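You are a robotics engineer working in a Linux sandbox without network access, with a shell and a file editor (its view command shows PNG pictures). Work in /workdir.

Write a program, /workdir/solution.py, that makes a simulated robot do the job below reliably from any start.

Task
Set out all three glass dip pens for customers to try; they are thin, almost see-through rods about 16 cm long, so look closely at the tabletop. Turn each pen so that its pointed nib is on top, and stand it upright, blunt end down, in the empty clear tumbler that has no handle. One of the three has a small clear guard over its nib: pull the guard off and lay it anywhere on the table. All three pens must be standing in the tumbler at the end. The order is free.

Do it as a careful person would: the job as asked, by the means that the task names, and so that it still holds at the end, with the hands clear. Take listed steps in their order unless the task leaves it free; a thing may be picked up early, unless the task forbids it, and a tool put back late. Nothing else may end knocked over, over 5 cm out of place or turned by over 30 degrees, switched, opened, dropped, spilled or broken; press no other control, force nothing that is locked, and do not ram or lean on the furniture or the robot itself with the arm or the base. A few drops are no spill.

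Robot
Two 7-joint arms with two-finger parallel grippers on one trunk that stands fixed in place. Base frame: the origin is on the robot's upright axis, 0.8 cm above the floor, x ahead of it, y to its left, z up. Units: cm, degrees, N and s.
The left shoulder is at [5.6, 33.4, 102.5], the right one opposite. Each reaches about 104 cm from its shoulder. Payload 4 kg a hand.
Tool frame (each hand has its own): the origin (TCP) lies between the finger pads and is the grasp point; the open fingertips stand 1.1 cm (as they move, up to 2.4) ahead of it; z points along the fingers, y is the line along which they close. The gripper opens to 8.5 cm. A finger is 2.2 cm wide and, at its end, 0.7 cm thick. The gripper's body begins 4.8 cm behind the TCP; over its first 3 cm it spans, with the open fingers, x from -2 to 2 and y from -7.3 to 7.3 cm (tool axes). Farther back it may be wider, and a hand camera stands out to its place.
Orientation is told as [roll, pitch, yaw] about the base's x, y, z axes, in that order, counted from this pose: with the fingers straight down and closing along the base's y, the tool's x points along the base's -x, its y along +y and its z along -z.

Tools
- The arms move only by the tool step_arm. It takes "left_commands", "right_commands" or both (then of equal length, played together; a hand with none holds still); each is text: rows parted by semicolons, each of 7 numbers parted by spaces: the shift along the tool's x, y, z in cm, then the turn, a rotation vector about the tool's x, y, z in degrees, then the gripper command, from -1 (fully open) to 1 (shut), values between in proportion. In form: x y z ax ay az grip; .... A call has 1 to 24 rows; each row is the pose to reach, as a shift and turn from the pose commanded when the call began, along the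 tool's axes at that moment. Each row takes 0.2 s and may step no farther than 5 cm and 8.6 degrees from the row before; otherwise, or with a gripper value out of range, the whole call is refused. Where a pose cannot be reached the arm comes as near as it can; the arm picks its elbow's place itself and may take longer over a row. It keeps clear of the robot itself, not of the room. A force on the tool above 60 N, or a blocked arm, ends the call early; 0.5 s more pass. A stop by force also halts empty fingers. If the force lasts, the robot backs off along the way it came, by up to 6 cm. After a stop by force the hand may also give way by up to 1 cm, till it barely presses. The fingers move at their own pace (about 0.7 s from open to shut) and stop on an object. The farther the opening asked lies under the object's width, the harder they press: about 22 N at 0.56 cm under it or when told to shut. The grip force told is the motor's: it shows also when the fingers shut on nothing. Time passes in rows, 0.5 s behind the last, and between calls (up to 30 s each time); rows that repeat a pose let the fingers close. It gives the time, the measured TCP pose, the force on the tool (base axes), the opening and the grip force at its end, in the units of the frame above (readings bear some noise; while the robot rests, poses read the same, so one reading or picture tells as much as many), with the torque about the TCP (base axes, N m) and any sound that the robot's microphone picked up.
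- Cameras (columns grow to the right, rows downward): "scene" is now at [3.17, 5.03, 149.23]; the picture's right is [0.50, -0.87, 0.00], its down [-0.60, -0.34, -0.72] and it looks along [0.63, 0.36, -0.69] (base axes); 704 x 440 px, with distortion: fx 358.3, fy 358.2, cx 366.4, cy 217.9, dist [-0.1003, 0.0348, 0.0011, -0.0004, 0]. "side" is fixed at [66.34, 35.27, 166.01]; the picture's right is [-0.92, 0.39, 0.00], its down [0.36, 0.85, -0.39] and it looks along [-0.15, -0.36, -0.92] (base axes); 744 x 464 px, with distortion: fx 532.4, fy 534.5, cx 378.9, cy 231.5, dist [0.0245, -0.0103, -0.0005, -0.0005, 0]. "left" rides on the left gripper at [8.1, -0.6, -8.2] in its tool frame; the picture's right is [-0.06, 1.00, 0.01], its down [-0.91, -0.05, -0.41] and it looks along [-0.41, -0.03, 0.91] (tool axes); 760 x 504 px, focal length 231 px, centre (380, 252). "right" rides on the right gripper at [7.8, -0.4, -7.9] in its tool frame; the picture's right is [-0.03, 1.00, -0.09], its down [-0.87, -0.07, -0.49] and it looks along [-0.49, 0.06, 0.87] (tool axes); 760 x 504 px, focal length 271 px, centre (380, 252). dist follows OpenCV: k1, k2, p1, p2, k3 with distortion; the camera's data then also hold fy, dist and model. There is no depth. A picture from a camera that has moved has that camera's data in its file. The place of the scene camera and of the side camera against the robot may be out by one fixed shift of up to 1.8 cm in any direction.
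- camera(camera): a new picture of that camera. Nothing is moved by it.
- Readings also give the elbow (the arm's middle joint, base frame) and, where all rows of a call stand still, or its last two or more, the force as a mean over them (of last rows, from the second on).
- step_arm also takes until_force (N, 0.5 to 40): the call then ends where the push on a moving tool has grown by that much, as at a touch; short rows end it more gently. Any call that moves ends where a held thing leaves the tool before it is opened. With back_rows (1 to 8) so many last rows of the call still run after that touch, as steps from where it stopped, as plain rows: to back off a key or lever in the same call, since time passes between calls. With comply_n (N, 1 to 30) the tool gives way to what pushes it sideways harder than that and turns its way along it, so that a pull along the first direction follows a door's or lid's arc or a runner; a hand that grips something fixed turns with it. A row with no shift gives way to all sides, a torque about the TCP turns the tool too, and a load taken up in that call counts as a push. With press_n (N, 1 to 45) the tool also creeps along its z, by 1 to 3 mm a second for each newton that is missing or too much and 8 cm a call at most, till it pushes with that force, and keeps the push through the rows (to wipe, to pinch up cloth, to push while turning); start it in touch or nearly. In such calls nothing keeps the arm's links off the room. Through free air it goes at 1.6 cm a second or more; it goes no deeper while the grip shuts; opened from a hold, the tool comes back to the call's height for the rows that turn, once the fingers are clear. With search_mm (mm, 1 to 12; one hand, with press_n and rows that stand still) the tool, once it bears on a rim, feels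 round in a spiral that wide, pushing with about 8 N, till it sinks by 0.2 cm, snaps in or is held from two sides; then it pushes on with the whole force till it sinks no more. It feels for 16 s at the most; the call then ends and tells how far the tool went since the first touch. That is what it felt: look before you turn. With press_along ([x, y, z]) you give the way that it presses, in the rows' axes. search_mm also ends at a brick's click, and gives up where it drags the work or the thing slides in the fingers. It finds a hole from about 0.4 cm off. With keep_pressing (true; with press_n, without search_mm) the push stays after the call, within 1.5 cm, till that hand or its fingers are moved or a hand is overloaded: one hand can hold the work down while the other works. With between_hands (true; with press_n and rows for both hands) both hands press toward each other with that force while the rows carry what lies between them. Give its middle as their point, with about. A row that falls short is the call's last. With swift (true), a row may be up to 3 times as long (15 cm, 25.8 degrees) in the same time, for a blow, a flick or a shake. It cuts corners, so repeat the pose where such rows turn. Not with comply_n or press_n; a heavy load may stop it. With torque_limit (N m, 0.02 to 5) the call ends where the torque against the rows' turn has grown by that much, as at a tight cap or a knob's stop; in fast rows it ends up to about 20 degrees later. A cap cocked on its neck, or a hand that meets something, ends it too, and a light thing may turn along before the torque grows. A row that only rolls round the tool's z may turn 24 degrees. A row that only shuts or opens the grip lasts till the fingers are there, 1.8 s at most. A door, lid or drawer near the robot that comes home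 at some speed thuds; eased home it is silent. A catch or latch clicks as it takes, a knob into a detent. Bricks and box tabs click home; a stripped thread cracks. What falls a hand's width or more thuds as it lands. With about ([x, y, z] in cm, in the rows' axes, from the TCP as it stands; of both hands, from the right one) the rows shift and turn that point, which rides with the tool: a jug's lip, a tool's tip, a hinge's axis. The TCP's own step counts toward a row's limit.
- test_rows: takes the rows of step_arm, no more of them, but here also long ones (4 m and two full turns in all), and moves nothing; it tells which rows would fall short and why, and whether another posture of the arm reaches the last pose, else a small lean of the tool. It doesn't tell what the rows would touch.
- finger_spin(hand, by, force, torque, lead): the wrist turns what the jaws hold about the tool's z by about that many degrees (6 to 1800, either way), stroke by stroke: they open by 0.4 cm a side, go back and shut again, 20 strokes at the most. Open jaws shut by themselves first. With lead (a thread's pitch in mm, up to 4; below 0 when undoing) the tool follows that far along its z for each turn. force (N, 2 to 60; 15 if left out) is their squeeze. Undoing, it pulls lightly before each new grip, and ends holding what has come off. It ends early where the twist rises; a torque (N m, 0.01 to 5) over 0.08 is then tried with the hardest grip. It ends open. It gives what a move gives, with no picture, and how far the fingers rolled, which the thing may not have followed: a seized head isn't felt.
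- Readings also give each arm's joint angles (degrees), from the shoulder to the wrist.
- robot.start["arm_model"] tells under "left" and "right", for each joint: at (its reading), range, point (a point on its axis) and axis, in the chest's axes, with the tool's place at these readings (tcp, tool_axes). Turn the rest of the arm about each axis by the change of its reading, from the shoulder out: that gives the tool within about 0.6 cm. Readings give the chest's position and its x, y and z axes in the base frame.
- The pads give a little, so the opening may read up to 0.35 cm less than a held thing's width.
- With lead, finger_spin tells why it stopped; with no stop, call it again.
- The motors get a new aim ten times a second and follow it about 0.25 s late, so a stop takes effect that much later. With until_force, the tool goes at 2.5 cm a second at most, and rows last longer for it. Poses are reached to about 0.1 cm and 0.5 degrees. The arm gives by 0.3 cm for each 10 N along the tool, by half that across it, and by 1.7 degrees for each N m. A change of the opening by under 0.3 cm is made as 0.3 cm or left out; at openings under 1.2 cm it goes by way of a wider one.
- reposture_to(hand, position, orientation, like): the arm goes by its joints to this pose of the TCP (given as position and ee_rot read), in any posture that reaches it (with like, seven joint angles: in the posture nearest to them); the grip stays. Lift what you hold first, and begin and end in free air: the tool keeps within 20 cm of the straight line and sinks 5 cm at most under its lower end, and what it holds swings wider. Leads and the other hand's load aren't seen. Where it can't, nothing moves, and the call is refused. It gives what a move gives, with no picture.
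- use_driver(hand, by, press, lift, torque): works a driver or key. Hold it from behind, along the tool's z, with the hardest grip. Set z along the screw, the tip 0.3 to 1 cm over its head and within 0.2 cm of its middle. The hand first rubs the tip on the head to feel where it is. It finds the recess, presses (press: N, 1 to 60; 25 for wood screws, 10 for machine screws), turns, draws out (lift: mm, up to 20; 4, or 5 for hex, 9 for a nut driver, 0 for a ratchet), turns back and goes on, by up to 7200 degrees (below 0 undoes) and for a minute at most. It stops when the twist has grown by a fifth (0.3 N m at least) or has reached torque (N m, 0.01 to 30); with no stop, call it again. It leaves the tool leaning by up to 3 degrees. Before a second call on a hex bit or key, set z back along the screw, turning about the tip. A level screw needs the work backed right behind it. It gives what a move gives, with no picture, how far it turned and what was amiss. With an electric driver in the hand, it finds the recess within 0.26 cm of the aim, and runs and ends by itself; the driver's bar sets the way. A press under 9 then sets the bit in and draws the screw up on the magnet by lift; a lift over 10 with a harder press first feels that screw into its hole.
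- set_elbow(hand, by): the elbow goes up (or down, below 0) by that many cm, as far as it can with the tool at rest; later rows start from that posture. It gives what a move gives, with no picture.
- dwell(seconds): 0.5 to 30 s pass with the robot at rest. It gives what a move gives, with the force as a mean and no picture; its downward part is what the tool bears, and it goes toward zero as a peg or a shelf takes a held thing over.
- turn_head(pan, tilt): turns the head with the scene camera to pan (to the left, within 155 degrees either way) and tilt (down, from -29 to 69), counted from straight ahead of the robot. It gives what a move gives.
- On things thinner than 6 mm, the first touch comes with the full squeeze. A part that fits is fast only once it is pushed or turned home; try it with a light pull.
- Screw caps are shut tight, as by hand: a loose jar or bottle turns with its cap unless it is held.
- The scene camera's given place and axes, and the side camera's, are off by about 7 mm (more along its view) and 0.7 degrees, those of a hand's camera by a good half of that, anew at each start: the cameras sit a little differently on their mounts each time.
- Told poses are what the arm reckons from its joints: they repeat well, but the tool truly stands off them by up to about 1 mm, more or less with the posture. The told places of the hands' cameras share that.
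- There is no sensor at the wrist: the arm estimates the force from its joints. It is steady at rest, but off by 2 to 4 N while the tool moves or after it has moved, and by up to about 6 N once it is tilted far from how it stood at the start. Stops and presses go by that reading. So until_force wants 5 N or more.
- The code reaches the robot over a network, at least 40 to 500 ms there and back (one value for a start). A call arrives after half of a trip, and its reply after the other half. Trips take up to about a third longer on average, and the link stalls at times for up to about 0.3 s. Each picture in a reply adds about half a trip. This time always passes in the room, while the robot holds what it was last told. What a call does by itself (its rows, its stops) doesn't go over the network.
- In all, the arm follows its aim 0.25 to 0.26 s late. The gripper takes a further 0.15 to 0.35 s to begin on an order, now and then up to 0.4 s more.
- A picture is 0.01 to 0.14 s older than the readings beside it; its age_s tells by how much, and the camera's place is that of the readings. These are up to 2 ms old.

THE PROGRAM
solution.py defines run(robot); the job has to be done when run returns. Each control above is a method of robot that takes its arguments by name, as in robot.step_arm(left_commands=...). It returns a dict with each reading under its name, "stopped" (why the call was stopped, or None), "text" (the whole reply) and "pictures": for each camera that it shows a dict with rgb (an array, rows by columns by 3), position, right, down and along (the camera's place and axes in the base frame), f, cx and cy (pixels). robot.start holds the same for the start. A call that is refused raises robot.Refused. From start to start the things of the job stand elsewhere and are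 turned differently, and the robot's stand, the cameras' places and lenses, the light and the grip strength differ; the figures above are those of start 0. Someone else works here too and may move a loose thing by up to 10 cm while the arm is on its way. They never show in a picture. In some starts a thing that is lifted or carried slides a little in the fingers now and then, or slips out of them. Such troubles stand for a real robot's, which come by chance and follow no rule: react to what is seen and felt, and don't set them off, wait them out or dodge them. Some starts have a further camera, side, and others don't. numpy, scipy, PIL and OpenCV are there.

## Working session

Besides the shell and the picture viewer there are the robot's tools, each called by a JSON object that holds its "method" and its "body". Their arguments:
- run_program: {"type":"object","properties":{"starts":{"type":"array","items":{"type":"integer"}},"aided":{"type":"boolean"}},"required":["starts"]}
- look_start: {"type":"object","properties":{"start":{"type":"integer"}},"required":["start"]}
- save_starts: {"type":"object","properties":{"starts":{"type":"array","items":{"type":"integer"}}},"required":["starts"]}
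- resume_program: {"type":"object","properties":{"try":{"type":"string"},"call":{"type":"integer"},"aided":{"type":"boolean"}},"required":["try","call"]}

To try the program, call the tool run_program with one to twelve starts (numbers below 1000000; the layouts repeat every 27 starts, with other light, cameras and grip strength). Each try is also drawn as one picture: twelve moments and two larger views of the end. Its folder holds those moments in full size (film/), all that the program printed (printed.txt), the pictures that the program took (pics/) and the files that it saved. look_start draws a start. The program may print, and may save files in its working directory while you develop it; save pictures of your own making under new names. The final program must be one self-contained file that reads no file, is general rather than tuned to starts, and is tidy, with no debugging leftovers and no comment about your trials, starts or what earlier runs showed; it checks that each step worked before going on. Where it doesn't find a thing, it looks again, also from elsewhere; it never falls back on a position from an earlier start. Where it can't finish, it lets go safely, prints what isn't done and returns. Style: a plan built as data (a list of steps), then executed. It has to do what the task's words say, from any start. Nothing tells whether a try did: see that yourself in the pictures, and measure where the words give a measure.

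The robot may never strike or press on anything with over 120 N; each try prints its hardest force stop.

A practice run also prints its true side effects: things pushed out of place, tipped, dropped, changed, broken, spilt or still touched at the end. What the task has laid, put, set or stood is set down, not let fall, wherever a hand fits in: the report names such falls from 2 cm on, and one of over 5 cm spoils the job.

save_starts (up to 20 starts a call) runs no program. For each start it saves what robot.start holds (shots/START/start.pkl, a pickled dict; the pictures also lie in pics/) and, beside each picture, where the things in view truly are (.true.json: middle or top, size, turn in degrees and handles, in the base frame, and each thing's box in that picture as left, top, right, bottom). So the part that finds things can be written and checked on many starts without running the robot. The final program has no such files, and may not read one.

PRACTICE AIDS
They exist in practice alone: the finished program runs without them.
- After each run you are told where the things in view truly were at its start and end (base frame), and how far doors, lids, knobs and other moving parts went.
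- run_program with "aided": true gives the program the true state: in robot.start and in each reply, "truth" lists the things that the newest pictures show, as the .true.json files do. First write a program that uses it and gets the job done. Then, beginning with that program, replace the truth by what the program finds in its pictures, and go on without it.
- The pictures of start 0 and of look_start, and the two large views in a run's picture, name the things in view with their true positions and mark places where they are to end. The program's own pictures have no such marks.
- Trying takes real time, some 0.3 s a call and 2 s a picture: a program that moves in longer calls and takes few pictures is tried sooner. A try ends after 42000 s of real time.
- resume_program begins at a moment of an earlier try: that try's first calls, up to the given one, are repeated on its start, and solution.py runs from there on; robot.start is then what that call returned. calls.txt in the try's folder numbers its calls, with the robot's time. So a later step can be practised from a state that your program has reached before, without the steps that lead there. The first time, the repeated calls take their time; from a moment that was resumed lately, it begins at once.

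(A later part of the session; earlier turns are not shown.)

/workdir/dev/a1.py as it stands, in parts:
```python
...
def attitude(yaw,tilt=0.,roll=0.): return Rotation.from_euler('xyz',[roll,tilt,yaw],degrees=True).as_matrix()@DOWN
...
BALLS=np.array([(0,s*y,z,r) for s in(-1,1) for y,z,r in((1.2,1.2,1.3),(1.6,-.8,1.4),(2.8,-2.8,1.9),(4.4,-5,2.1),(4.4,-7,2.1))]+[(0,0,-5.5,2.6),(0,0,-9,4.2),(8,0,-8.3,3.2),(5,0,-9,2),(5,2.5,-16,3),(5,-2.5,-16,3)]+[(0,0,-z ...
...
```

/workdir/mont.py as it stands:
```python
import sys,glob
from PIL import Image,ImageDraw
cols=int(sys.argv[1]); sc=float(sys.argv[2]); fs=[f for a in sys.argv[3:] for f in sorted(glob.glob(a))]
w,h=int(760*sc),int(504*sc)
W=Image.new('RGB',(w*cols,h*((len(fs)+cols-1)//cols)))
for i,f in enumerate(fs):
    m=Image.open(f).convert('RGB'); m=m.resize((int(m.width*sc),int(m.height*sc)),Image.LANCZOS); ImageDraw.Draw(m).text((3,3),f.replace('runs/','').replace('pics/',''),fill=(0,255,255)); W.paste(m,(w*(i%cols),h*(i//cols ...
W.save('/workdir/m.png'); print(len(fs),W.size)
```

{"method": "run_program", "body": {"starts": [2,3,4,5,6,7], "aided": true}}

```text
start 2: the program ran to its end; ended at 260 s after 159 calls; force stops 0; side effects: none; picture: runs/011_start2/film.png
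truly, at the start (base frame, cm): glass pen middle [65.0, 25.0, 80.3], turned -174.0 degrees; rinse glass middle [66.0, -19.2, 84.1], turned 101.0 degrees; glass pen middle [61.0, 24.6, 80.3], turned -174.0 degrees; glass pen middle [68.9, 25.4, 80.3], turned -174.0 degrees; nib guard middle [65.7, 17.7, 80.5], turned -174.0 degrees
truly, at the end (base frame, cm): glass pen middle [65.3, -16.4, 88.9], turned -103.0 degrees; rinse glass middle [66.0, -19.2, 84.1], turned 102.0 degrees; glass pen middle [68.0, -19.5, 87.4], turned -108.0 degrees; glass pen middle [64.1, -21.5, 88.9], turned -102.0 degrees; pen box middle [73.6, 46.5, 81.6], turned -84.0 degrees; pen box lid middle [73.6, 46.5, 80.9], turned -84.0 degrees; pen box middle [73.2, 51.0, 81.6], turned -84.0 degrees; pen box lid middle [73.2, 51.0, 80.9], turned -84.0 degrees; pen box middle [73.1, 55.5, 81.6], turned -84.0 degrees; pen box lid middle [73.1, 55.5, 80.9], turned -84.0 degrees; nib guard middle [81.6, -20.4, 80.3], turned 155.0 degrees; pen box middle [72.0, 60.2, 81.6], turned -84.0 degrees
truly, parts that move: top stock unit drawer slides from 0 (shut) to 515 (open) mm: 0 at the start, 0 to 0 on the way, 0 at the end; ink pad lid turns from 0 (shut) to 120 (open) degrees: -0 at the start, -0 to -0 on the way, -0 at the end; parcel scale tare button slides from 0 (shut) to 2 (open) mm: -0 at the start, -0 to -0 on the way, -0 at the end; second stock unit drawer slides from 0 (shut) to 515 (open) mm: 0 at the start, 0 to 0 on the way, 0 at the end; bath timer dial turns from 0 (shut) to 180 (open) degrees: 0 at the start, 0 to 0 on the way, 0 at the end
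  inhand grasp 44.3 [0.83 0.02 2.91] [ 0.92 -0.    0.39] 0.53 25.8
spot (8, -12, 4, 90, 0) 46.3
  inhand spot 49.6 [ 0.87 -0.02  2.95] [ 0.92 -0.    0.39] 0.53 25.4
  inhand pre 54.4 [ 0.89 -0.03  2.96] [0.92 0.   0.39] 0.53 25.4
  F [0.4, 1.0, 0.7] [-0.7, -0.8, -0.3]
  inhand taken 65.3 [ 1.6  -0.    4.14] [-0.5  -0.   -0.87] 1.01 27.3
  inhand over 74.0 [ 1.46 -0.02  4.12] [-0.5   0.   -0.86] 1.01 27.7
  L 11.238681455957282
stood [([65.0, 25.0, 80.3], 88), ([68.0, -19.5, 87.4], 37), ([68.9, 25.4, 80.3], 88)] [-25.2, 26.6, -13.7, 93.8, -46.6, 41.9, 125.3]
  inhand grasp 112.5 [0.83 0.04 2.89] [0.92 0.02 0.39] 0.53 25.6
spot (5, -12, 4, 90, 20) 114.4
  inhand spot 117.2 [0.84 0.   2.91] [0.92 0.01 0.39] 0.53 26.1
  inhand pre 121.9 [ 0.86 -0.01  2.91] [0.92 0.01 0.39] 0.53 25.1
  ! 82 128.1 ['heard: pop']
  guard w 0.87
  inhand pulled 128.1 [ 0.85 -0.01  2.91] [0.92 0.01 0.39] 0.53 25.7
  inhand pre 146.7 [0.86 0.   2.91] [0.92 0.01 0.39] 0.53 26.0
  F [-1.6, -1.5, 1.6] [-0.7, -1.4, -0.4]
  inhand taken 157.9 [1.73 0.06 4.14] [-0.5  -0.01 -0.87] 1.01 28.0
  ! 101 161.6 ['right hand out of reach, approached as far as the arm can: row 4 (row 4: joint 4 at its end (1 is at the shoulder); short by 2.1 cm and 0.0 degrees)']
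  SHORT right 28.815714330340057 [18.4, 68.0, -13.5, 2.2, -22.4, 94.3, 63.2]
  inhand over 165.4 [1.6  0.06 4.22] [-0.52  0.   -0.86] 1.01 27.7
  L 11.311819876557115
stood [([65.2, -16.4, 88.9], 6), ([68.0, -19.5, 87.4], 37), ([68.9, 25.4, 80.3], 88)] [-27.6, 27.1, -17.2, 93.2, -43.7, 41.6, 123.1]
  inhand grasp 203.4 [0.8  0.03 2.9 ] [0.92 0.   0.39] 0.53 25.5
spot (5, 4, 4, 70, 0) 205.4
  inhand spot 207.5 [0.81 0.01 2.89] [0.92 0.01 0.39] 0.53 25.5
  inhand pre 212.9 [0.73 0.05 2.95] [0.92 0.01 0.4 ] 0.53 25.2
  F [-1.3, 0.8, 1.7] [-0.3, -0.5, -0.5]
  inhand taken 223.9 [1.74 0.05 4.03] [-0.5   0.   -0.87] 1.01 28.5
  inhand over 233.8 [1.67 0.01 3.99] [-0.5  -0.   -0.86] 1.01 27.0
  L 11.143926917303423
stood [([65.3, -16.4, 88.9], 6), ([68.0, -19.5, 87.4], 37), ([64.1, -21.5, 88.9], 7)] [-20.1, 25.9, -6.3, 94.0, -50.3, 44.0, 127.6]

start 3: the program ran to its end; ended at 269 s after 160 calls; force stops 0; side effects: none; picture: runs/011_start3/film.png
truly, at the start (base frame, cm): glass pen middle [67.0, 23.7, 80.3], turned -177.0 degrees; rinse glass middle [66.7, 7.1, 84.1], turned -156.0 degrees; glass pen middle [63.1, 23.5, 80.3], turned -177.0 degrees; glass pen middle [71.0, 24.0, 80.3], turned -177.0 degrees
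truly, at the end (base frame, cm): glass pen middle [68.8, 6.8, 87.5], turned -96.0 degrees; rinse glass middle [66.7, 7.1, 84.1], turned -156.0 degrees; glass pen middle [65.6, 9.8, 88.9], turned -96.0 degrees; glass pen middle [65.2, 4.6, 89.0], turned -95.0 degrees; pen box middle [76.6, 44.8, 81.6], turned -87.0 degrees; pen box lid middle [76.6, 44.8, 80.9], turned -87.0 degrees; pen box middle [76.5, 49.3, 81.6], turned -87.0 degrees; pen box lid middle [76.5, 49.3, 80.9], turned -87.0 degrees; nib guard middle [80.8, -19.4, 80.4], turned 155.0 degrees; pen box middle [76.6, 53.8, 81.6], turned -87.0 degrees; pen box lid middle [76.6, 53.8, 80.9], turned -87.0 degrees
truly, parts that move: ink pad lid turns from 0 (shut) to 120 (open) degrees: -0 at the start, -0 to -0 on the way, -0 at the end; parcel scale tare button slides from 0 (shut) to 2 (open) mm: -0 at the start, -0 to -0 on the way, -0 at the end; top stock unit drawer slides from 0 (shut) to 515 (open) mm: 0 at the start, 0 to 0 on the way, 0 at the end; bath start key slides from 0 (shut) to 3 (open) mm: -0 at the start, -0 to -0 on the way, -0 at the end; bath timer dial turns from 0 (shut) to 180 (open) degrees: 0 at the start, 0 to 0 on the way, 0 at the end; cupboard door turns from 0 (shut) to 108 (open) degrees: 0 at the start, 0 to 0 on the way, 0 at the end
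  inhand grasp 44.8 [ 0.78 -0.1   2.88] [0.92 0.   0.4 ] 0.53 28.3
spot (5, -32, 4, 90, 20) 46.7
  inhand spot 54.4 [ 0.86 -0.15  2.97] [0.91 0.01 0.4 ] 0.53 28.3
  inhand pre 58.2 [ 0.94 -0.1   2.93] [0.91 0.01 0.4 ] 0.53 28.3
  ! 43 64.0 ['heard: pop']
  guard w 0.88
  inhand pulled 64.0 [ 0.92 -0.11  2.92] [0.91 0.01 0.4 ] 0.53 28.5
  inhand pre 77.0 [ 0.92 -0.11  2.93] [0.91 0.01 0.4 ] 0.53 28.2
  F [-0.2, 0.2, 0.7] [-0.8, 1.0, -0.5]
  inhand taken 88.9 [ 1.71 -0.02  4.18] [-0.52 -0.02 -0.85] 0.99 31.2
  inhand over 96.9 [1.87 0.03 4.27] [-0.53  0.   -0.85] 0.99 30.7
  L 11.550775846806408
stood [([69.6, 6.6, 88.9], 7), ([63.1, 23.5, 80.3], 88), ([71.0, 24.0, 80.3], 88)] [2.0, 29.1, -23.3, 91.5, -12.3, 19.6, 72.1]
  inhand grasp 135.4 [ 0.84 -0.02  2.92] [0.92 0.03 0.39] 0.53 28.4
spot (2, -32, 16, 90, 20) 137.4
  inhand spot 145.4 [ 0.88 -0.08  2.95] [0.92 0.01 0.39] 0.53 28.4
  inhand pre 148.9 [ 0.88 -0.09  2.93] [0.92 0.01 0.39] 0.53 28.3
  F [-1.3, -0.2, 1.9] [-2.8, 1.2, 0.1]
  inhand taken 160.6 [1.72 0.03 4.17] [-0.5  -0.01 -0.87] 0.99 30.1
  inhand over 169.0 [1.77 0.06 4.17] [-0.5  -0.   -0.87] 0.99 31.4
  L 11.440769515458674
stood [([69.6, 6.8, 88.9], 10), ([65.6, 9.7, 88.9], 7), ([71.0, 24.0, 80.3], 88)] [-2.4, 30.5, -30.6, 91.0, 0.9, 19.8, 60.7]
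  inhand grasp 208.1 [ 0.9  -0.07  2.87] [0.92 0.01 0.39] 0.53 28.4
spot (2, -32, 16, 90, 20) 210.1
  inhand spot 218.2 [ 1.04 -0.01  2.95] [ 0.91 -0.    0.41] 0.53 28.1
  inhand pre 221.6 [ 0.97 -0.01  3.01] [ 0.91 -0.    0.41] 0.53 28.4
  F [0.5, -0.4, 0.0] [-2.0, 2.4, -0.3]
  inhand taken 233.5 [1.7  0.01 4.09] [-0.51 -0.02 -0.86] 0.99 30.4
  inhand over 242.0 [1.77 0.03 4.24] [-0.52  0.   -0.86] 0.99 30.6
  L 11.470783760973012
stood [([68.8, 6.8, 87.5], 37), ([65.6, 9.8, 88.9], 7), ([65.2, 4.6, 89.0], 5)] [-5.6, 31.7, -35.8, 90.4, 8.6, 20.8, 54.7]

start 4: the program ran to its end; ended at 261 s after 157 calls; force stops 0; side effects: none; picture: runs/011_start4/film.png
truly, at the start (base frame, cm): glass pen middle [66.1, 23.5, 80.4], turned -175.0 degrees; rinse glass middle [66.8, -0.1, 84.2], turned 164.0 degrees; glass pen middle [62.1, 23.1, 80.4], turned -175.0 degrees; glass pen middle [70.0, 23.8, 80.4], turned -175.0 degrees
truly, at the end (base frame, cm): glass pen middle [69.7, -0.4, 89.1], turned -95.0 degrees; rinse glass middle [66.8, -0.1, 84.2], turned 164.0 degrees; glass pen middle [65.7, 2.6, 89.1], turned -96.0 degrees; glass pen middle [65.4, -2.7, 89.1], turned -95.0 degrees; pen box middle [75.0, 44.8, 81.7], turned -85.0 degrees; pen box lid middle [75.0, 44.8, 81.0], turned -85.0 degrees; pen box middle [74.8, 49.3, 81.7], turned -85.0 degrees; pen box lid middle [74.8, 49.3, 81.0], turned -85.0 degrees; nib guard middle [78.0, 19.6, 80.5], turned 155.0 degrees; pen box middle [74.7, 53.8, 81.7], turned -85.0 degrees; pen box lid middle [74.7, 53.8, 81.0], turned -85.0 degrees; pen box middle [73.7, 58.5, 81.7], turned -85.0 degrees; pen box lid middle [73.7, 58.5, 81.0], turned -85.0 degrees
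truly, parts that move: ink pad lid turns from 0 (shut) to 120 (open) degrees: -0 at the start, -0 to -0 on the way, -0 at the end; parcel scale tare button slides from 0 (shut) to 2 (open) mm: -0 at the start, -0 to -0 on the way, -0 at the end; top stock unit drawer slides from 0 (shut) to 515 (open) mm: 0 at the start, 0 to 0 on the way, 0 at the end; bath timer dial turns from 0 (shut) to 180 (open) degrees: 0 at the start, 0 to 0 on the way, 0 at the end
  inhand grasp 47.2 [ 0.84 -0.02  2.96] [0.92 0.03 0.39] 0.51 32.3
spot (2, 8, 4, 70, 0) 49.2
  inhand spot 51.4 [ 0.87 -0.    2.95] [0.92 0.02 0.39] 0.51 31.9
  inhand pre 56.8 [ 0.85 -0.    2.95] [0.92 0.02 0.39] 0.51 32.2
  ! 42 63.1 ['heard: pop']
  guard w 0.9
  inhand pulled 63.1 [0.84 0.01 2.94] [0.92 0.02 0.39] 0.51 32.5
  inhand pre 76.9 [0.84 0.01 2.94] [0.92 0.01 0.39] 0.51 32.6
  F [0.9, -0.9, -0.1] [-2.1, 0.7, 3.6]
  inhand taken 88.0 [1.72 0.01 4.21] [-0.5  -0.01 -0.87] 1.01 34.2
  inhand over 96.5 [1.71 0.07 4.15] [-0.51  0.   -0.86] 1.01 35.4
  L 11.37972548570797
stood [([69.7, -0.4, 89.1], 6), ([62.1, 23.1, 80.4], 88), ([70.0, 23.8, 80.4], 88)] [1.5, 25.7, -9.8, 94.3, -41.3, 27.1, 103.3]
  inhand grasp 135.4 [0.86 0.02 2.99] [0.92 0.01 0.39] 0.51 32.3
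spot (2, -16, 20, 90, 20) 137.5
  inhand spot 142.0 [0.86 0.02 3.  ] [0.92 0.01 0.39] 0.51 32.6
  inhand pre 146.1 [0.87 0.01 3.01] [ 0.92 -0.    0.39] 0.51 32.4
  F [3.0, -1.8, -1.9] [-0.8, -0.3, 2.9]
  inhand taken 157.1 [ 1.69 -0.01  4.16] [-0.5  -0.01 -0.87] 1.01 35.1
  ! 100 160.7 ['right hand out of reach, approached as far as the arm can: row 4 (row 4: joint 4 at its end (1 is at the shoulder); short by 1.0 cm and 0.0 degrees)']
  SHORT right 6.677232281739894 [14.0, 61.7, -7.6, 2.2, -30.0, 101.7, 63.0]
  inhand over 164.6 [1.75 0.05 4.13] [-0.5   0.   -0.87] 1.01 35.0
  L 11.339725485707978
stood [([69.7, -0.4, 89.1], 6), ([65.6, 2.6, 89.1], 4), ([70.0, 23.8, 80.4], 88)] [-0.4, 26.0, -12.9, 94.1, -37.6, 26.2, 100.1]
  inhand grasp 204.4 [ 0.79 -0.04  3.01] [0.92 0.   0.4 ] 0.51 32.5
spot (2, 0, 20, 90, 0) 206.4
  inhand spot 209.6 [ 0.77 -0.07  3.01] [ 0.91 -0.01  0.4 ] 0.51 32.2
  inhand pre 214.4 [ 0.78 -0.08  3.03] [ 0.91 -0.01  0.4 ] 0.51 32.0
  F [-0.4, -1.0, 0.6] [-2.3, 0.1, 3.7]
  inhand taken 225.1 [1.78 0.03 4.11] [-0.51  0.   -0.86] 1.01 34.4
  inhand over 233.8 [1.85 0.01 4.08] [-0.51  0.   -0.86] 1.01 34.8
  L 11.391824620274567
stood [([69.7, -0.4, 89.1], 6), ([65.7, 2.6, 89.1], 4), ([65.4, -2.7, 89.1], 4)] [0.5, 25.9, -11.7, 94.3, -39.2, 26.3, 101.2]

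start 5: the program ran to its end; ended at 287 s after 159 calls; force stops 0; side effects: none; picture: runs/011_start5/film.png
truly, at the start (base frame, cm): glass pen middle [64.3, 14.6, 80.0], turned 180.0 degrees; rinse glass middle [61.6, -32.3, 83.8], turned 81.0 degrees; glass pen middle [60.3, 14.6, 80.0], turned 180.0 degrees; glass pen middle [68.3, 14.6, 80.0], turned 180.0 degrees; nib guard middle [64.2, 7.3, 80.2], turned 180.0 degrees
truly, at the end (base frame, cm): glass pen middle [63.3, -31.3, 87.1], turned -144.0 degrees; rinse glass middle [61.6, -32.3, 83.8], turned 82.0 degrees; glass pen middle [64.3, -33.4, 88.7], turned -114.0 degrees; glass pen middle [59.7, -33.2, 87.2], turned -98.0 degrees; pen box middle [75.2, 35.0, 81.3], turned -90.0 degrees; pen box middle [74.8, 39.5, 81.3], turned -90.0 degrees; pen box lid middle [75.2, 35.0, 80.6], turned -90.0 degrees; pen box lid middle [74.8, 39.5, 80.6], turned -90.0 degrees; nib guard middle [75.9, -38.4, 80.1], turned 155.0 degrees; pen box middle [75.7, 44.1, 81.3], turned -90.0 degrees; pen box lid middle [75.7, 44.1, 80.6], turned -90.0 degrees; pen box middle [75.1, 48.8, 81.3], turned -90.0 degrees; pen box lid middle [75.1, 48.8, 80.6], turned -90.0 degrees; pen box middle [75.6, 53.9, 81.3], turned -94.0 degrees; pen box lid middle [75.6, 53.9, 80.6], turned -94.0 degrees; maple letter set middle [70.8, 61.1, 81.6], turned -91.0 degrees
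truly, parts that move: ink pad lid turns from 0 (shut) to 120 (open) degrees: -0 at the start, -0 to -0 on the way, -0 at the end; top stock unit drawer slides from 0 (shut) to 515 (open) mm: 0 at the start, 0 to 0 on the way, 0 at the end; second stock unit drawer slides from 0 (shut) to 515 (open) mm: 0 at the start, 0 to 0 on the way, 0 at the end; bath timer dial turns from 0 (shut) to 180 (open) degrees: 0 at the start, 0 to 0 on the way, 0 at the end; parcel scale tare button slides from 0 (shut) to 2 (open) mm: -0 at the start, -0 to -0 on the way, -0 at the end; top supply unit drawer slides from 0 (shut) to 515 (open) mm: 0 at the start, 0 to 0 on the way, 0 at the end
  inhand grasp 48.6 [0.85 0.02 2.92] [0.92 0.01 0.39] 0.51 25.7
spot (8, -16, 4, 90, 0) 50.9
  inhand spot 54.6 [0.82 0.02 2.89] [0.92 0.   0.39] 0.51 25.9
  inhand pre 59.2 [0.83 0.02 2.9 ] [0.92 0.   0.39] 0.51 25.6
  F [0.8, 0.8, -1.6] [1.5, 1.7, -0.8]
  inhand taken 72.3 [1.69 0.01 4.18] [-0.5  -0.01 -0.86] 0.99 27.4
  inhand over 81.6 [1.65 0.08 4.22] [-0.5  -0.   -0.86] 0.99 27.4
  L 11.521824620274577
stood [([64.3, 14.6, 80.0], 88), ([64.3, -33.5, 88.7], 6), ([68.3, 14.6, 80.0], 88)] [-44.4, 29.1, -17.6, 90.8, -42.5, 53.2, 134.5]
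  inhand grasp 123.5 [0.88 0.   2.94] [0.92 0.02 0.39] 0.51 26.2
spot (5, -16, 4, 90, 20) 125.9
  inhand spot 129.2 [0.9  0.02 2.91] [ 0.92 -0.    0.39] 0.51 25.4
  inhand pre 133.4 [0.92 0.02 2.92] [0.92 0.   0.39] 0.51 25.4
  ! 82 140.2 ['heard: pop']
  guard w 0.84
  inhand pulled 140.2 [0.92 0.01 2.92] [0.92 0.   0.39] 0.51 25.6
  inhand pre 161.2 [ 0.85 -0.07  2.98] [ 0.92 -0.    0.39] 0.51 25.6
  F [2.0, -0.2, -2.6] [1.0, 0.5, 0.1]
  inhand taken 174.1 [ 1.68 -0.04  4.17] [-0.5   0.02 -0.87] 0.99 28.1
  inhand over 183.5 [ 1.87 -0.02  4.42] [-0.52 -0.   -0.86] 0.99 27.5
  L 11.650769515458682
stood [([61.7, -29.4, 88.7], 6), ([64.3, -33.5, 88.7], 6), ([68.3, 14.6, 80.0], 88)] [-53.5, 31.6, -32.4, 90.3, -32.8, 49.1, 127.1]
  inhand grasp 225.5 [ 0.79 -0.    2.9 ] [0.92 0.02 0.39] 0.51 25.0
spot (5, 4, 4, 90, 0) 227.9
  inhand spot 229.8 [0.84 0.01 2.92] [0.92 0.01 0.39] 0.51 25.4
  inhand pre 235.0 [0.84 0.02 2.94] [0.92 0.01 0.39] 0.51 25.9
  F [0.9, 1.3, 0.0] [1.3, 1.4, -1.0]
  inhand taken 247.4 [1.71 0.05 4.11] [-0.5  -0.02 -0.87] 0.99 27.6
  inhand over 258.4 [ 1.73 -0.    4.1 ] [-0.51 -0.   -0.86] 0.99 27.6
  L 11.359725485707989
stood [([63.3, -31.3, 87.1], 37), ([64.3, -33.4, 88.7], 7), ([59.7, -33.2, 87.2], 36)] [-59.1, 34.5, -42.4, 89.7, -24.5, 47.0, 121.1]

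start 6: the program ran to its end; ended at 244 s after 157 calls; force stops 0; side effects: none; picture: runs/011_start6/film.png
truly, at the start (base frame, cm): glass pen middle [61.4, 15.8, 81.3], turned -177.0 degrees; rinse glass middle [60.6, -2.8, 85.1], turned 135.0 degrees; glass pen middle [57.4, 15.5, 81.3], turned -177.0 degrees; glass pen middle [65.4, 16.0, 81.3], turned -177.0 degrees; nib guard middle [61.8, 8.5, 81.5], turned -177.0 degrees
truly, at the end (base frame, cm): glass pen middle [62.5, -1.8, 88.5], turned 151.0 degrees; rinse glass middle [60.6, -2.8, 85.1], turned 136.0 degrees; glass pen middle [62.6, -3.2, 88.5], turned -90.0 degrees; glass pen middle [59.2, -5.3, 90.0], turned -95.0 degrees; pen box middle [70.6, 35.6, 82.6], turned -92.0 degrees; pen box lid middle [70.6, 35.6, 81.9], turned -92.0 degrees; pen box middle [70.9, 41.3, 82.6], turned -87.0 degrees; pen box lid middle [70.9, 41.3, 81.9], turned -87.0 degrees; pen box middle [71.0, 45.9, 82.6], turned -87.0 degrees; pen box lid middle [71.0, 45.9, 81.9], turned -87.0 degrees; pen box middle [70.2, 50.5, 82.6], turned -87.0 degrees; pen box lid middle [70.2, 50.5, 81.9], turned -87.0 degrees; pen box middle [70.3, 55.7, 82.6], turned -91.0 degrees; price card middle [82.5, 48.5, 89.3], turned -87.0 degrees; pen box lid middle [70.3, 55.7, 81.9], turned -91.0 degrees; ink bottle cap middle [89.6, 40.3, 95.5], turned -77.0 degrees
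truly, parts that move: ink pad lid turns from 0 (shut) to 120 (open) degrees: -0 at the start, -0 to -0 on the way, -0 at the end; top stock unit drawer slides from 0 (shut) to 515 (open) mm: 0 at the start, 0 to 0 on the way, 0 at the end; second stock unit drawer slides from 0 (shut) to 515 (open) mm: 0 at the start, 0 to 0 on the way, 0 at the end; bath timer dial turns from 0 (shut) to 180 (open) degrees: 0 at the start, 0 to 0 on the way, 0 at the end
  inhand grasp 39.0 [0.84 0.   2.86] [0.92 0.   0.39] 0.52 20.4
spot (8, -16, 4, 90, 0) 40.8
  inhand spot 45.5 [ 0.9  -0.01  2.89] [ 0.9  -0.01  0.43] 0.52 20.8
  inhand pre 49.5 [ 0.89 -0.02  2.9 ] [ 0.9  -0.01  0.43] 0.52 20.9
  F [-0.9, 0.3, -0.1] [-0.1, 0.3, 0.3]
  inhand taken 60.6 [1.84 0.01 4.05] [-0.53 -0.02 -0.85] 1.0 22.7
  inhand over 68.9 [1.85 0.05 4.19] [-0.53  0.   -0.85] 1.0 22.9
  L 11.481819876557102
stood [([61.4, 15.8, 81.3], 88), ([62.6, -3.1, 88.5], 37), ([65.4, 16.0, 81.3], 88)] [-13.4, 19.1, -24.9, 104.7, -38.5, 24.3, 103.8]
  inhand grasp 105.8 [ 0.93 -0.02  2.9 ] [0.92 0.   0.39] 0.52 20.1
spot (5, 8, 12, 90, 20) 107.7
  inhand spot 110.1 [1.   0.03 2.95] [ 0.92 -0.    0.39] 0.52 20.3
  inhand pre 115.2 [0.98 0.02 2.93] [ 0.92 -0.    0.39] 0.52 20.8
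  ! 82 120.9 ['heard: pop']
  guard w 0.84
  inhand pulled 120.9 [0.98 0.03 2.93] [ 0.92 -0.    0.39] 0.52 20.5
  inhand pre 138.0 [0.98 0.03 2.93] [ 0.92 -0.    0.39] 0.52 20.4
  F [-1.2, 1.0, 0.1] [2.0, -1.7, 0.4]
  inhand taken 147.8 [1.67 0.01 4.12] [-0.5  -0.   -0.86] 1.0 22.9
  ! 100 150.8 ['right hand out of reach, approached as far as the arm can: row 4 (row 4: joint 4 at its end (1 is at the shoulder); short by 2.1 cm and 0.0 degrees)']
  SHORT right 23.857966095422473 [28.4, 67.5, -14.1, 1.1, -18.3, 90.5, 54.9]
  inhand over 154.8 [1.75 0.03 4.08] [-0.51 -0.   -0.86] 1.0 22.9
  L 11.300771098296812
stood [([62.5, -1.8, 88.5], 36), ([62.6, -3.2, 88.5], 37), ([65.4, 16.0, 81.3], 88)] [-17.6, 19.9, -30.6, 105.2, -35.0, 22.5, 101.0]
  inhand grasp 191.9 [ 0.89 -0.02  2.88] [ 0.92 -0.    0.39] 0.52 20.9
spot (5, 4, 12, 90, 20) 193.7
  inhand spot 196.0 [0.91 0.01 2.95] [0.92 0.01 0.39] 0.52 20.4
  inhand pre 200.7 [0.89 0.02 2.93] [0.92 0.01 0.39] 0.52 21.1
  F [-0.6, 0.1, 0.3] [1.0, -0.8, -1.2]
  inhand taken 210.8 [ 1.72 -0.04  4.18] [-0.5   0.   -0.86] 1.0 22.8
  ! 140 214.3 ['right hand out of reach, approached as far as the arm can: row 6 (row 6: joint 4 at its end (1 is at the shoulder); short by 1.7 cm and 0.0 degrees)']
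  SHORT right 19.51936810940321 [25.1, 64.5, -18.3, 1.1, -16.0, 94.7, 55.1]
  inhand over 218.2 [ 1.73 -0.02  4.2 ] [-0.5   0.   -0.86] 1.0 22.9
  L 11.393925339271865
stood [([62.5, -1.8, 88.5], 36), ([62.6, -3.2, 88.5], 37), ([59.2, -5.3, 90.0], 4)] [-18.4, 19.9, -32.1, 104.8, -31.1, 22.4, 97.0]

start 7: the program ran to its end; ended at 272 s after 160 calls; force stops 0; side effects: none; picture: runs/011_start7/film.png
truly, at the start (base frame, cm): glass pen middle [62.3, 11.9, 79.4], turned 175.0 degrees; rinse glass middle [59.0, -1.2, 83.3], turned -46.0 degrees; glass pen middle [58.3, 12.3, 79.4], turned 175.0 degrees; glass pen middle [66.2, 11.5, 79.4], turned 175.0 degrees; nib guard middle [61.6, 4.7, 79.7], turned 175.0 degrees
truly, at the end (base frame, cm): glass pen middle [61.8, -1.6, 88.1], turned -94.0 degrees; rinse glass middle [58.9, -1.2, 83.3], turned -44.0 degrees; glass pen middle [60.7, -0.4, 86.6], turned -13.0 degrees; glass pen middle [57.5, -3.7, 88.1], turned -95.0 degrees; nib guard middle [70.5, -26.7, 79.5], turned 155.0 degrees; pen box middle [74.9, 31.3, 80.8], turned -95.0 degrees; pen box middle [75.5, 35.8, 80.8], turned -95.0 degrees; pen box lid middle [74.9, 31.3, 80.1], turned -95.0 degrees; pen box lid middle [75.5, 35.8, 80.1], turned -95.0 degrees; pen box middle [76.2, 40.2, 80.8], turned -95.0 degrees; pen box lid middle [76.2, 40.2, 80.1], turned -95.0 degrees; pen box middle [76.1, 45.0, 80.8], turned -95.0 degrees; pen box lid middle [76.1, 45.0, 80.1], turned -95.0 degrees; pen box middle [77.1, 50.0, 80.8], turned -99.0 degrees; pen box lid middle [77.1, 50.0, 80.1], turned -99.0 degrees; maple letter set middle [73.0, 57.6, 81.1], turned -96.0 degrees
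truly, parts that move: ink pad lid turns from 0 (shut) to 120 (open) degrees: -0 at the start, -0 to -0 on the way, -0 at the end; top stock unit drawer slides from 0 (shut) to 515 (open) mm: 0 at the start, 0 to 0 on the way, 0 at the end; bath timer dial turns from 0 (shut) to 180 (open) degrees: 0 at the start, 0 to 0 on the way, 0 at the end; second stock unit drawer slides from 0 (shut) to 515 (open) mm: 0 at the start, 0 to 0 on the way, 0 at the end; parcel scale tare button slides from 0 (shut) to 2 (open) mm: -0 at the start, -0 to -0 on the way, -0 at the end; cupboard door turns from 0 (shut) to 108 (open) degrees: 0 at the start, 0 to 0 on the way, 0 at the end; bath start key slides from 0 (shut) to 3 (open) mm: -0 at the start, -0 to -0 on the way, -0 at the end
  inhand grasp 44.0 [0.78 0.   3.  ] [0.92 0.02 0.39] 0.53 27.3
spot (5, -24, 4, 90, 0) 46.0
  inhand spot 51.4 [0.74 0.03 2.92] [0.92 0.   0.39] 0.53 27.5
  inhand pre 55.0 [0.76 0.06 2.92] [0.92 0.   0.39] 0.53 27.4
  ! 42 61.0 ['heard: pop']
  guard w 0.83
  inhand pulled 61.0 [0.75 0.05 2.93] [0.92 0.   0.39] 0.53 27.1
  inhand pre 74.5 [0.74 0.06 2.92] [0.92 0.   0.39] 0.53 27.6
  F [-1.3, -2.7, 0.6] [-1.3, -2.9, 2.6]
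  inhand taken 86.9 [1.65 0.01 4.09] [-0.5  -0.01 -0.87] 1.0 29.8
  inhand over 95.5 [1.63 0.02 4.15] [-0.5  -0.   -0.87] 1.0 30.0
  L 11.400775846806416
stood [([61.8, -1.6, 88.1], 5), ([58.3, 12.3, 79.4], 88), ([66.2, 11.5, 79.4], 88)] [-13.1, 19.2, -28.1, 109.6, -41.6, 17.7, 106.0]
  inhand grasp 134.8 [0.73 0.02 3.01] [0.92 0.02 0.39] 0.53 27.5
spot (2, -32, 4, 90, 0) 136.8
  inhand spot 145.5 [0.79 0.09 3.08] [0.91 0.   0.42] 0.53 28.0
  inhand pre 149.2 [0.79 0.09 3.06] [0.91 0.   0.42] 0.53 26.9
  F [0.4, -1.9, -0.3] [0.2, -1.5, 1.6]
  inhand taken 162.5 [1.81 0.01 4.13] [-0.53  0.   -0.85] 1.0 29.9
  inhand over 173.0 [ 1.78 -0.08  4.27] [-0.52 -0.   -0.85] 1.0 29.7
  L 11.529725485707976
stood [([61.8, -1.6, 88.1], 5), ([60.8, -0.3, 86.6], 37), ([66.2, 11.5, 79.4], 88)] [-25.8, 23.5, -46.2, 108.8, -11.7, 14.6, 78.8]
  inhand grasp 211.8 [ 0.81 -0.    3.01] [ 0.92 -0.01  0.39] 0.53 27.5
spot (2, -32, 4, 90, 0) 213.8
  SHORT left 19.91297349904735 [33.3, 64.6, -0.6, 2.2, -20.4, 98.1, 51.5]
  inhand spot 220.8 [0.76 0.04 2.98] [ 0.92 -0.01  0.39] 0.53 27.6
  inhand pre 223.8 [0.79 0.04 2.99] [ 0.92 -0.01  0.4 ] 0.53 27.3
  F [-0.7, -1.1, -0.4] [-1.1, -2.0, 2.0]
  inhand taken 236.8 [ 1.68 -0.01  4.11] [-0.5   0.   -0.87] 1.0 29.9
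  inhand over 245.0 [ 1.71 -0.05  4.22] [-0.5   0.   -0.87] 1.0 29.5
  L 11.511824620274572
stood [([61.8, -1.6, 88.1], 6), ([60.7, -0.4, 86.6], 37), ([57.5, -3.7, 88.1], 8)] [-29.9, 25.7, -52.8, 108.6, 3.0, 14.6, 65.5]
```

```bash
cd /workdir; cat > dev/p0.py <<'E'
import cv2
import numpy as np
from scipy import ndimage, optimize
from scipy.spatial.transform import Rotation
class View:
    def __init__(self, picture, mount=np.zeros(6)):
        self.picture = picture
        self.rgb = np.asarray(picture["rgb"], np.uint8)
        told = np.array([picture[k] for k in ("right", "down", "along")], float)
        self.axes = Rotation.from_rotvec(mount[3:], degrees=True).as_matrix() @ told
        self.eye = picture["position"] + mount[:3] @ told
        self.f = picture["f"]
        self.centre = np.array([picture["cx"], picture["cy"]]) - 0.5
    def project(self, points):
        local = (points - self.eye) @ self.axes.T
        return self.centre + self.f * local[..., :2] / np.maximum(local[..., 2:], 1e-3)
    def rays(self, pixels):
        flat = (pixels - self.centre) / self.f
        rays = flat @ self.axes[:2] + self.axes[2]
        return rays / np.linalg.norm(rays, axis=-1, keepdims=True)
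def ray_misses(a,b,pa,pb):
    ra,rb=a.rays(pa),b.rays(pb); base=b.eye-a.eye
    na,nb=np.cross(base,ra),np.cross(base,rb)
    return a.f*np.sum(na*rb,1)/np.sqrt(np.sum(na**2+nb**2,1))
def calibrate(pictures):
    views=[View(p) for p in pictures]
    sift=cv2.SIFT_create(1500,contrastThreshold=0.02,enable_precise_upscale=True)
    F=[sift.detectAndCompute(cv2.cvtColor(v.rgb,cv2.COLOR_RGB2GRAY),None) for v in views]
    pairs=[]
    for i in range(len(views)):
        for j in range(i):
            m=[x for x,y in cv2.BFMatcher().knnMatch(F[i][1],F[j][1],k=2) if x.distance<.75*y.distance]
            pa=np.array([F[i][0][x.queryIdx].pt for x in m]); pb=np.array([F[j][0][x.trainIdx].pt for x in m])
            ok=(abs(ray_misses(views[i],views[j],pa,pb))<12)&(np.linalg.norm(pa-pb,axis=1)>8)
            pairs.append((i,j,pa[ok],pb[ok]))
    def res(x):
        v=[View(p,x) for p in pictures]
        return np.concatenate([ray_misses(v[i],v[j],a,b) for i,j,a,b in pairs]+[x*.7])
    x=np.zeros(6)
    for sc in (3,1,.4): 
        o=optimize.least_squares(res,x,loss='cauchy',f_scale=sc); x=o.x
    r=res(x); sd=np.sqrt(np.diag(np.linalg.inv(o.jac.T@o.jac)))*.3
    return x,(len(r),(abs(r)<1).sum(),np.median(abs(r)).round(2),sd.round(2),[len(p[2]) for p in pairs])
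E
cat > dev/t0.py <<'E'
import pickle,glob,time
from p0 import *
np.set_printoptions(suppress=True,linewidth=200)
for f in sorted(glob.glob('../runs/011_*/log.pkl'))+['../runs/008_start0/log.pkl']:
    L=pickle.load(open(f,'rb'))
    for h in('left','right'):
        t=time.time(); x,info=calibrate([e['pic'] for e in L if e['tag']=='survey' and e['cam']==h]); print(f[8:18],h,x.round(2),*info,round(time.time()-t,1))
E
cd dev; python t0.py; cd ..; ls runs/011_start6/pics | grep png | head -16 | tr '\n' ' '; python mont.py 4 0.6 $(ls runs/011_start6/pics/*.png | sed -n 5,16p)
```

```text
011_start2 left [-0.22  0.21  0.01  0.16 -0.18 -0.13] 290 214 0.24 [0.08 0.05 0.08 0.05 0.07 0.07] [57, 13, 24, 1, 14, 85, 3, 14, 18, 55] 0.6
011_start2 right [-0.15 -0.62 -0.11 -0.68 -0.41 -0.01] 235 196 0.2 [0.05 0.02 0.04 0.04 0.06 0.07] [24, 6, 13, 10, 14, 84, 6, 11, 23, 38] 0.4
011_start3 left [ 0.06  0.2   0.85 -0.27  0.22  0.26] 248 200 0.22 [0.05 0.04 0.04 0.05 0.07 0.08] [45, 8, 12, 7, 15, 74, 2, 6, 26, 47] 0.4
011_start3 right [-0.03  0.09  0.52 -0.15  0.01  0.63] 201 166 0.19 [0.06 0.03 0.15 0.05 0.07 0.08] [24, 4, 18, 10, 22, 53, 3, 15, 9, 37] 0.4
011_start4 left [ 0.27 -0.06  0.29  0.28  0.19  0.32] 475 343 0.3 [0.05 0.03 0.05 0.03 0.05 0.05] [82, 16, 56, 11, 35, 126, 5, 20, 43, 75] 0.5
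011_start4 right [ 0.3  -0.11  0.14  0.1   0.4  -0.18] 343 234 0.28 [0.04 0.03 0.11 0.04 0.05 0.06] [71, 8, 18, 10, 8, 78, 16, 12, 32, 84] 0.5
011_start5 left [-0.17 -0.24 -0.39  0.13  0.08  0.08] 241 190 0.25 [0.09 0.06 0.06 0.06 0.08 0.06] [82, 8, 24, 3, 11, 39, 3, 9, 23, 33] 0.5
011_start5 right [-0.42 -0.37  0.39 -0.02 -0.32 -0.21] 598 492 0.18 [0.04 0.03 0.06 0.03 0.05 0.05] [94, 25, 41, 25, 26, 160, 23, 25, 65, 108] 0.5
011_start6 left [ 0.08  0.21 -0.45 -0.1   0.14  0.42] 232 181 0.24 [0.03 0.02 0.06 0.05 0.05 0.06] [92, 7, 25, 2, 9, 28, 3, 6, 17, 37] 0.5
011_start6 right [ 0.06  0.14  0.29  0.    0.33 -0.01] 494 405 0.16 [0.05 0.03 0.08 0.04 0.07 0.05] [56, 16, 18, 16, 20, 111, 21, 22, 88, 120] 0.5
011_start7 left [-0.16 -0.13  0.42 -0.05  0.09 -0.11] 529 397 0.26 [0.05 0.03 0.04 0.03 0.05 0.05] [114, 21, 65, 20, 35, 112, 14, 18, 39, 85] 0.6
011_start7 right [ 0.36 -0.27  0.42 -0.02 -0.02 -0.31] 381 306 0.17 [0.05 0.02 0.05 0.03 0.05 0.04] [85, 12, 27, 10, 19, 71, 11, 17, 43, 80] 0.5
008_start0 left [ 0.34  0.01  0.02 -0.16 -0.16 -0.39] 447 370 0.17 [0.05 0.04 0.07 0.03 0.05 0.06] [90, 8, 40, 9, 26, 147, 5, 14, 29, 73] 0.5
008_start0 right [ 0.09  0.05 -0.6  -0.24  0.37 -0.08] 338 258 0.29 [0.02 0.02 0.04 0.03 0.04 0.05] [50, 16, 25, 14, 17, 61, 20, 17, 45, 67] 0.4
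000_left.png 000_right.png 000_scene.png 000_side.png 004_left.png 007_left.png 009_left.png 012_left.png 014_left.png 018_right.png 020_right.png 022_right.png 025_right.png 027_right.png 031_left.png 033_left.png 12 (1824, 906)
```

View /workdir/m.png

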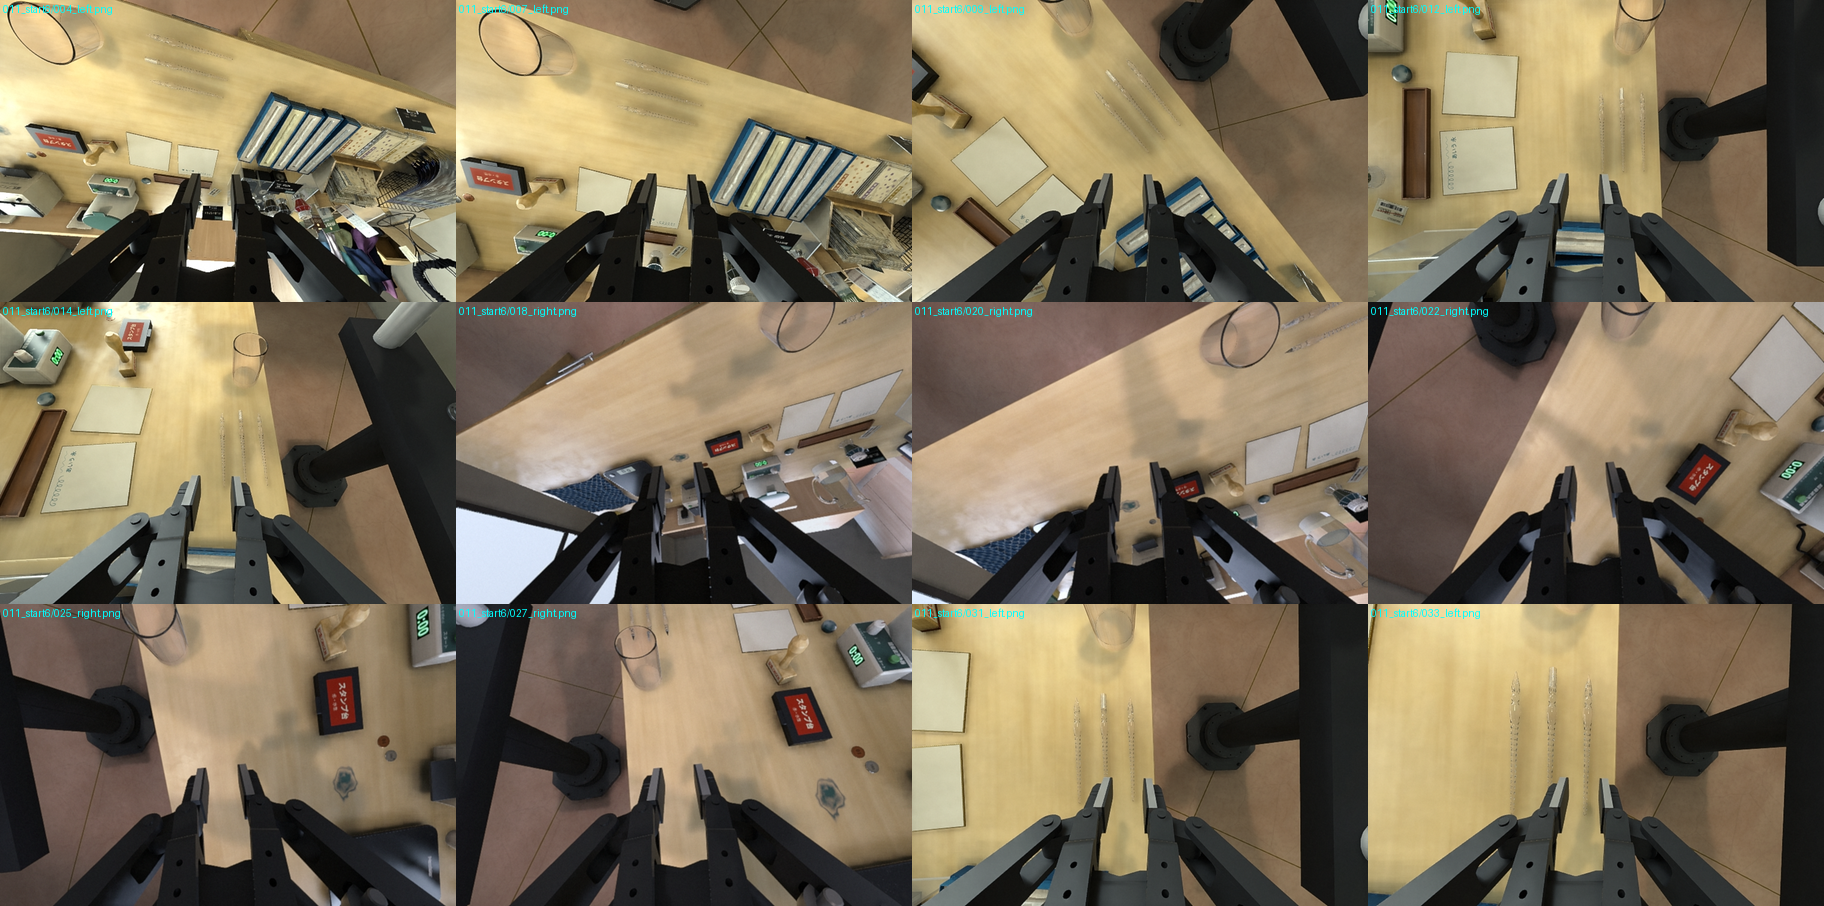

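```bash
cd /workdir/dev; cat >> p0.py <<'E'
def sample(img,px,border=np.nan):
    sh=px.shape[:-1]; p=px.reshape(-1,sh[-1],2).astype(np.float32)
    return cv2.remap(img,p[...,0],p[...,1],cv2.INTER_LINEAR,borderValue=(border,)*3).reshape(sh+img.shape[2:])
def blur(a,s): return cv2.GaussianBlur(a,(0,0),s)
def feats(v):
    g=np.log(v.rgb.astype(np.float32).mean(2)+20); v.g=g
    d=blur(g,.7)-blur(g,1.5)
    e=np.sqrt(blur(d*d,1.2)); 
    bright=g>np.percentile(g,50); bright&=v.rgb.max(2)<250
    v.noise=np.percentile(e[bright],40); v.e=e/v.noise
    v.detail=np.clip(np.log(np.maximum(v.e,1e-3)/1.5)/np.log(3),0,1).astype(np.float32)
    return v
E
cat > t1.py <<'E'
import pickle,glob,time
from p0 import *
from a1 import BALLS,attitude
out=[]
for f in sorted(glob.glob('../runs/011_*/log.pkl')):
    L=pickle.load(open(f,'rb')); V=[]
    zt=[t for e in L for t in e['truth'] if t['name']=='rinse glass'][0]['foot_top_z'][0]
    for h in('left','right'):
        E=[e for e in L if e['tag']=='survey' and e['cam']==h]
        x,_=calibrate([e['pic'] for e in E])
        for e in E:
            v=feats(View(e['pic'],x)); V.append(v)
            P=e['read'][h+'_position']+BALLS[:11,:3]@attitude(*e['read'][h+'_ee_rot'][::-1]).T
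            m=np.zeros(v.g.shape,np.uint8)
            for p,r in zip(P,BALLS[:,3]): cv2.circle(m,tuple(v.project(p).astype(int)),int(r*v.f/((p-v.eye)@v.axes[2])*1.3),1,-1)
            v.detail[m>0]=np.nan
    X,Y=np.meshgrid(np.arange(45,95,.1),np.arange(-50,45,.1),indexing='ij')
    S=np.array([sample(v.detail,v.project(np.dstack([X,Y,X*0+zt+.3]))) for v in V])
    out.append(np.nan_to_num(np.nanmean(S,0),nan=.2)); print([round(float(v.noise*1000),1) for v in V])
cv2.imwrite('../m.png',np.vstack([np.hstack(out[i:i+2]) for i in (0,2,4)])*255)
E
python t1.py 2>/dev/null
```

```text
[2.4, 2.3, 2.4, 2.5, 2.4, 6.0, 5.7, 5.3, 5.5, 5.9]
[3.4, 2.7, 2.2, 2.2, 2.7, 2.8, 2.2, 3.5, 2.8, 2.2]
[4.6, 4.1, 3.6, 4.0, 4.0, 4.6, 3.9, 4.2, 4.1, 4.4]
[4.7, 4.1, 3.9, 4.3, 4.3, 2.4, 2.3, 2.3, 2.4, 2.7]
[3.3, 2.7, 2.4, 2.4, 2.7, 2.9, 2.7, 3.0, 3.2, 3.1]
[3.2, 2.9, 2.6, 3.0, 3.2, 2.2, 2.1, 2.0, 2.3, 2.3]
```

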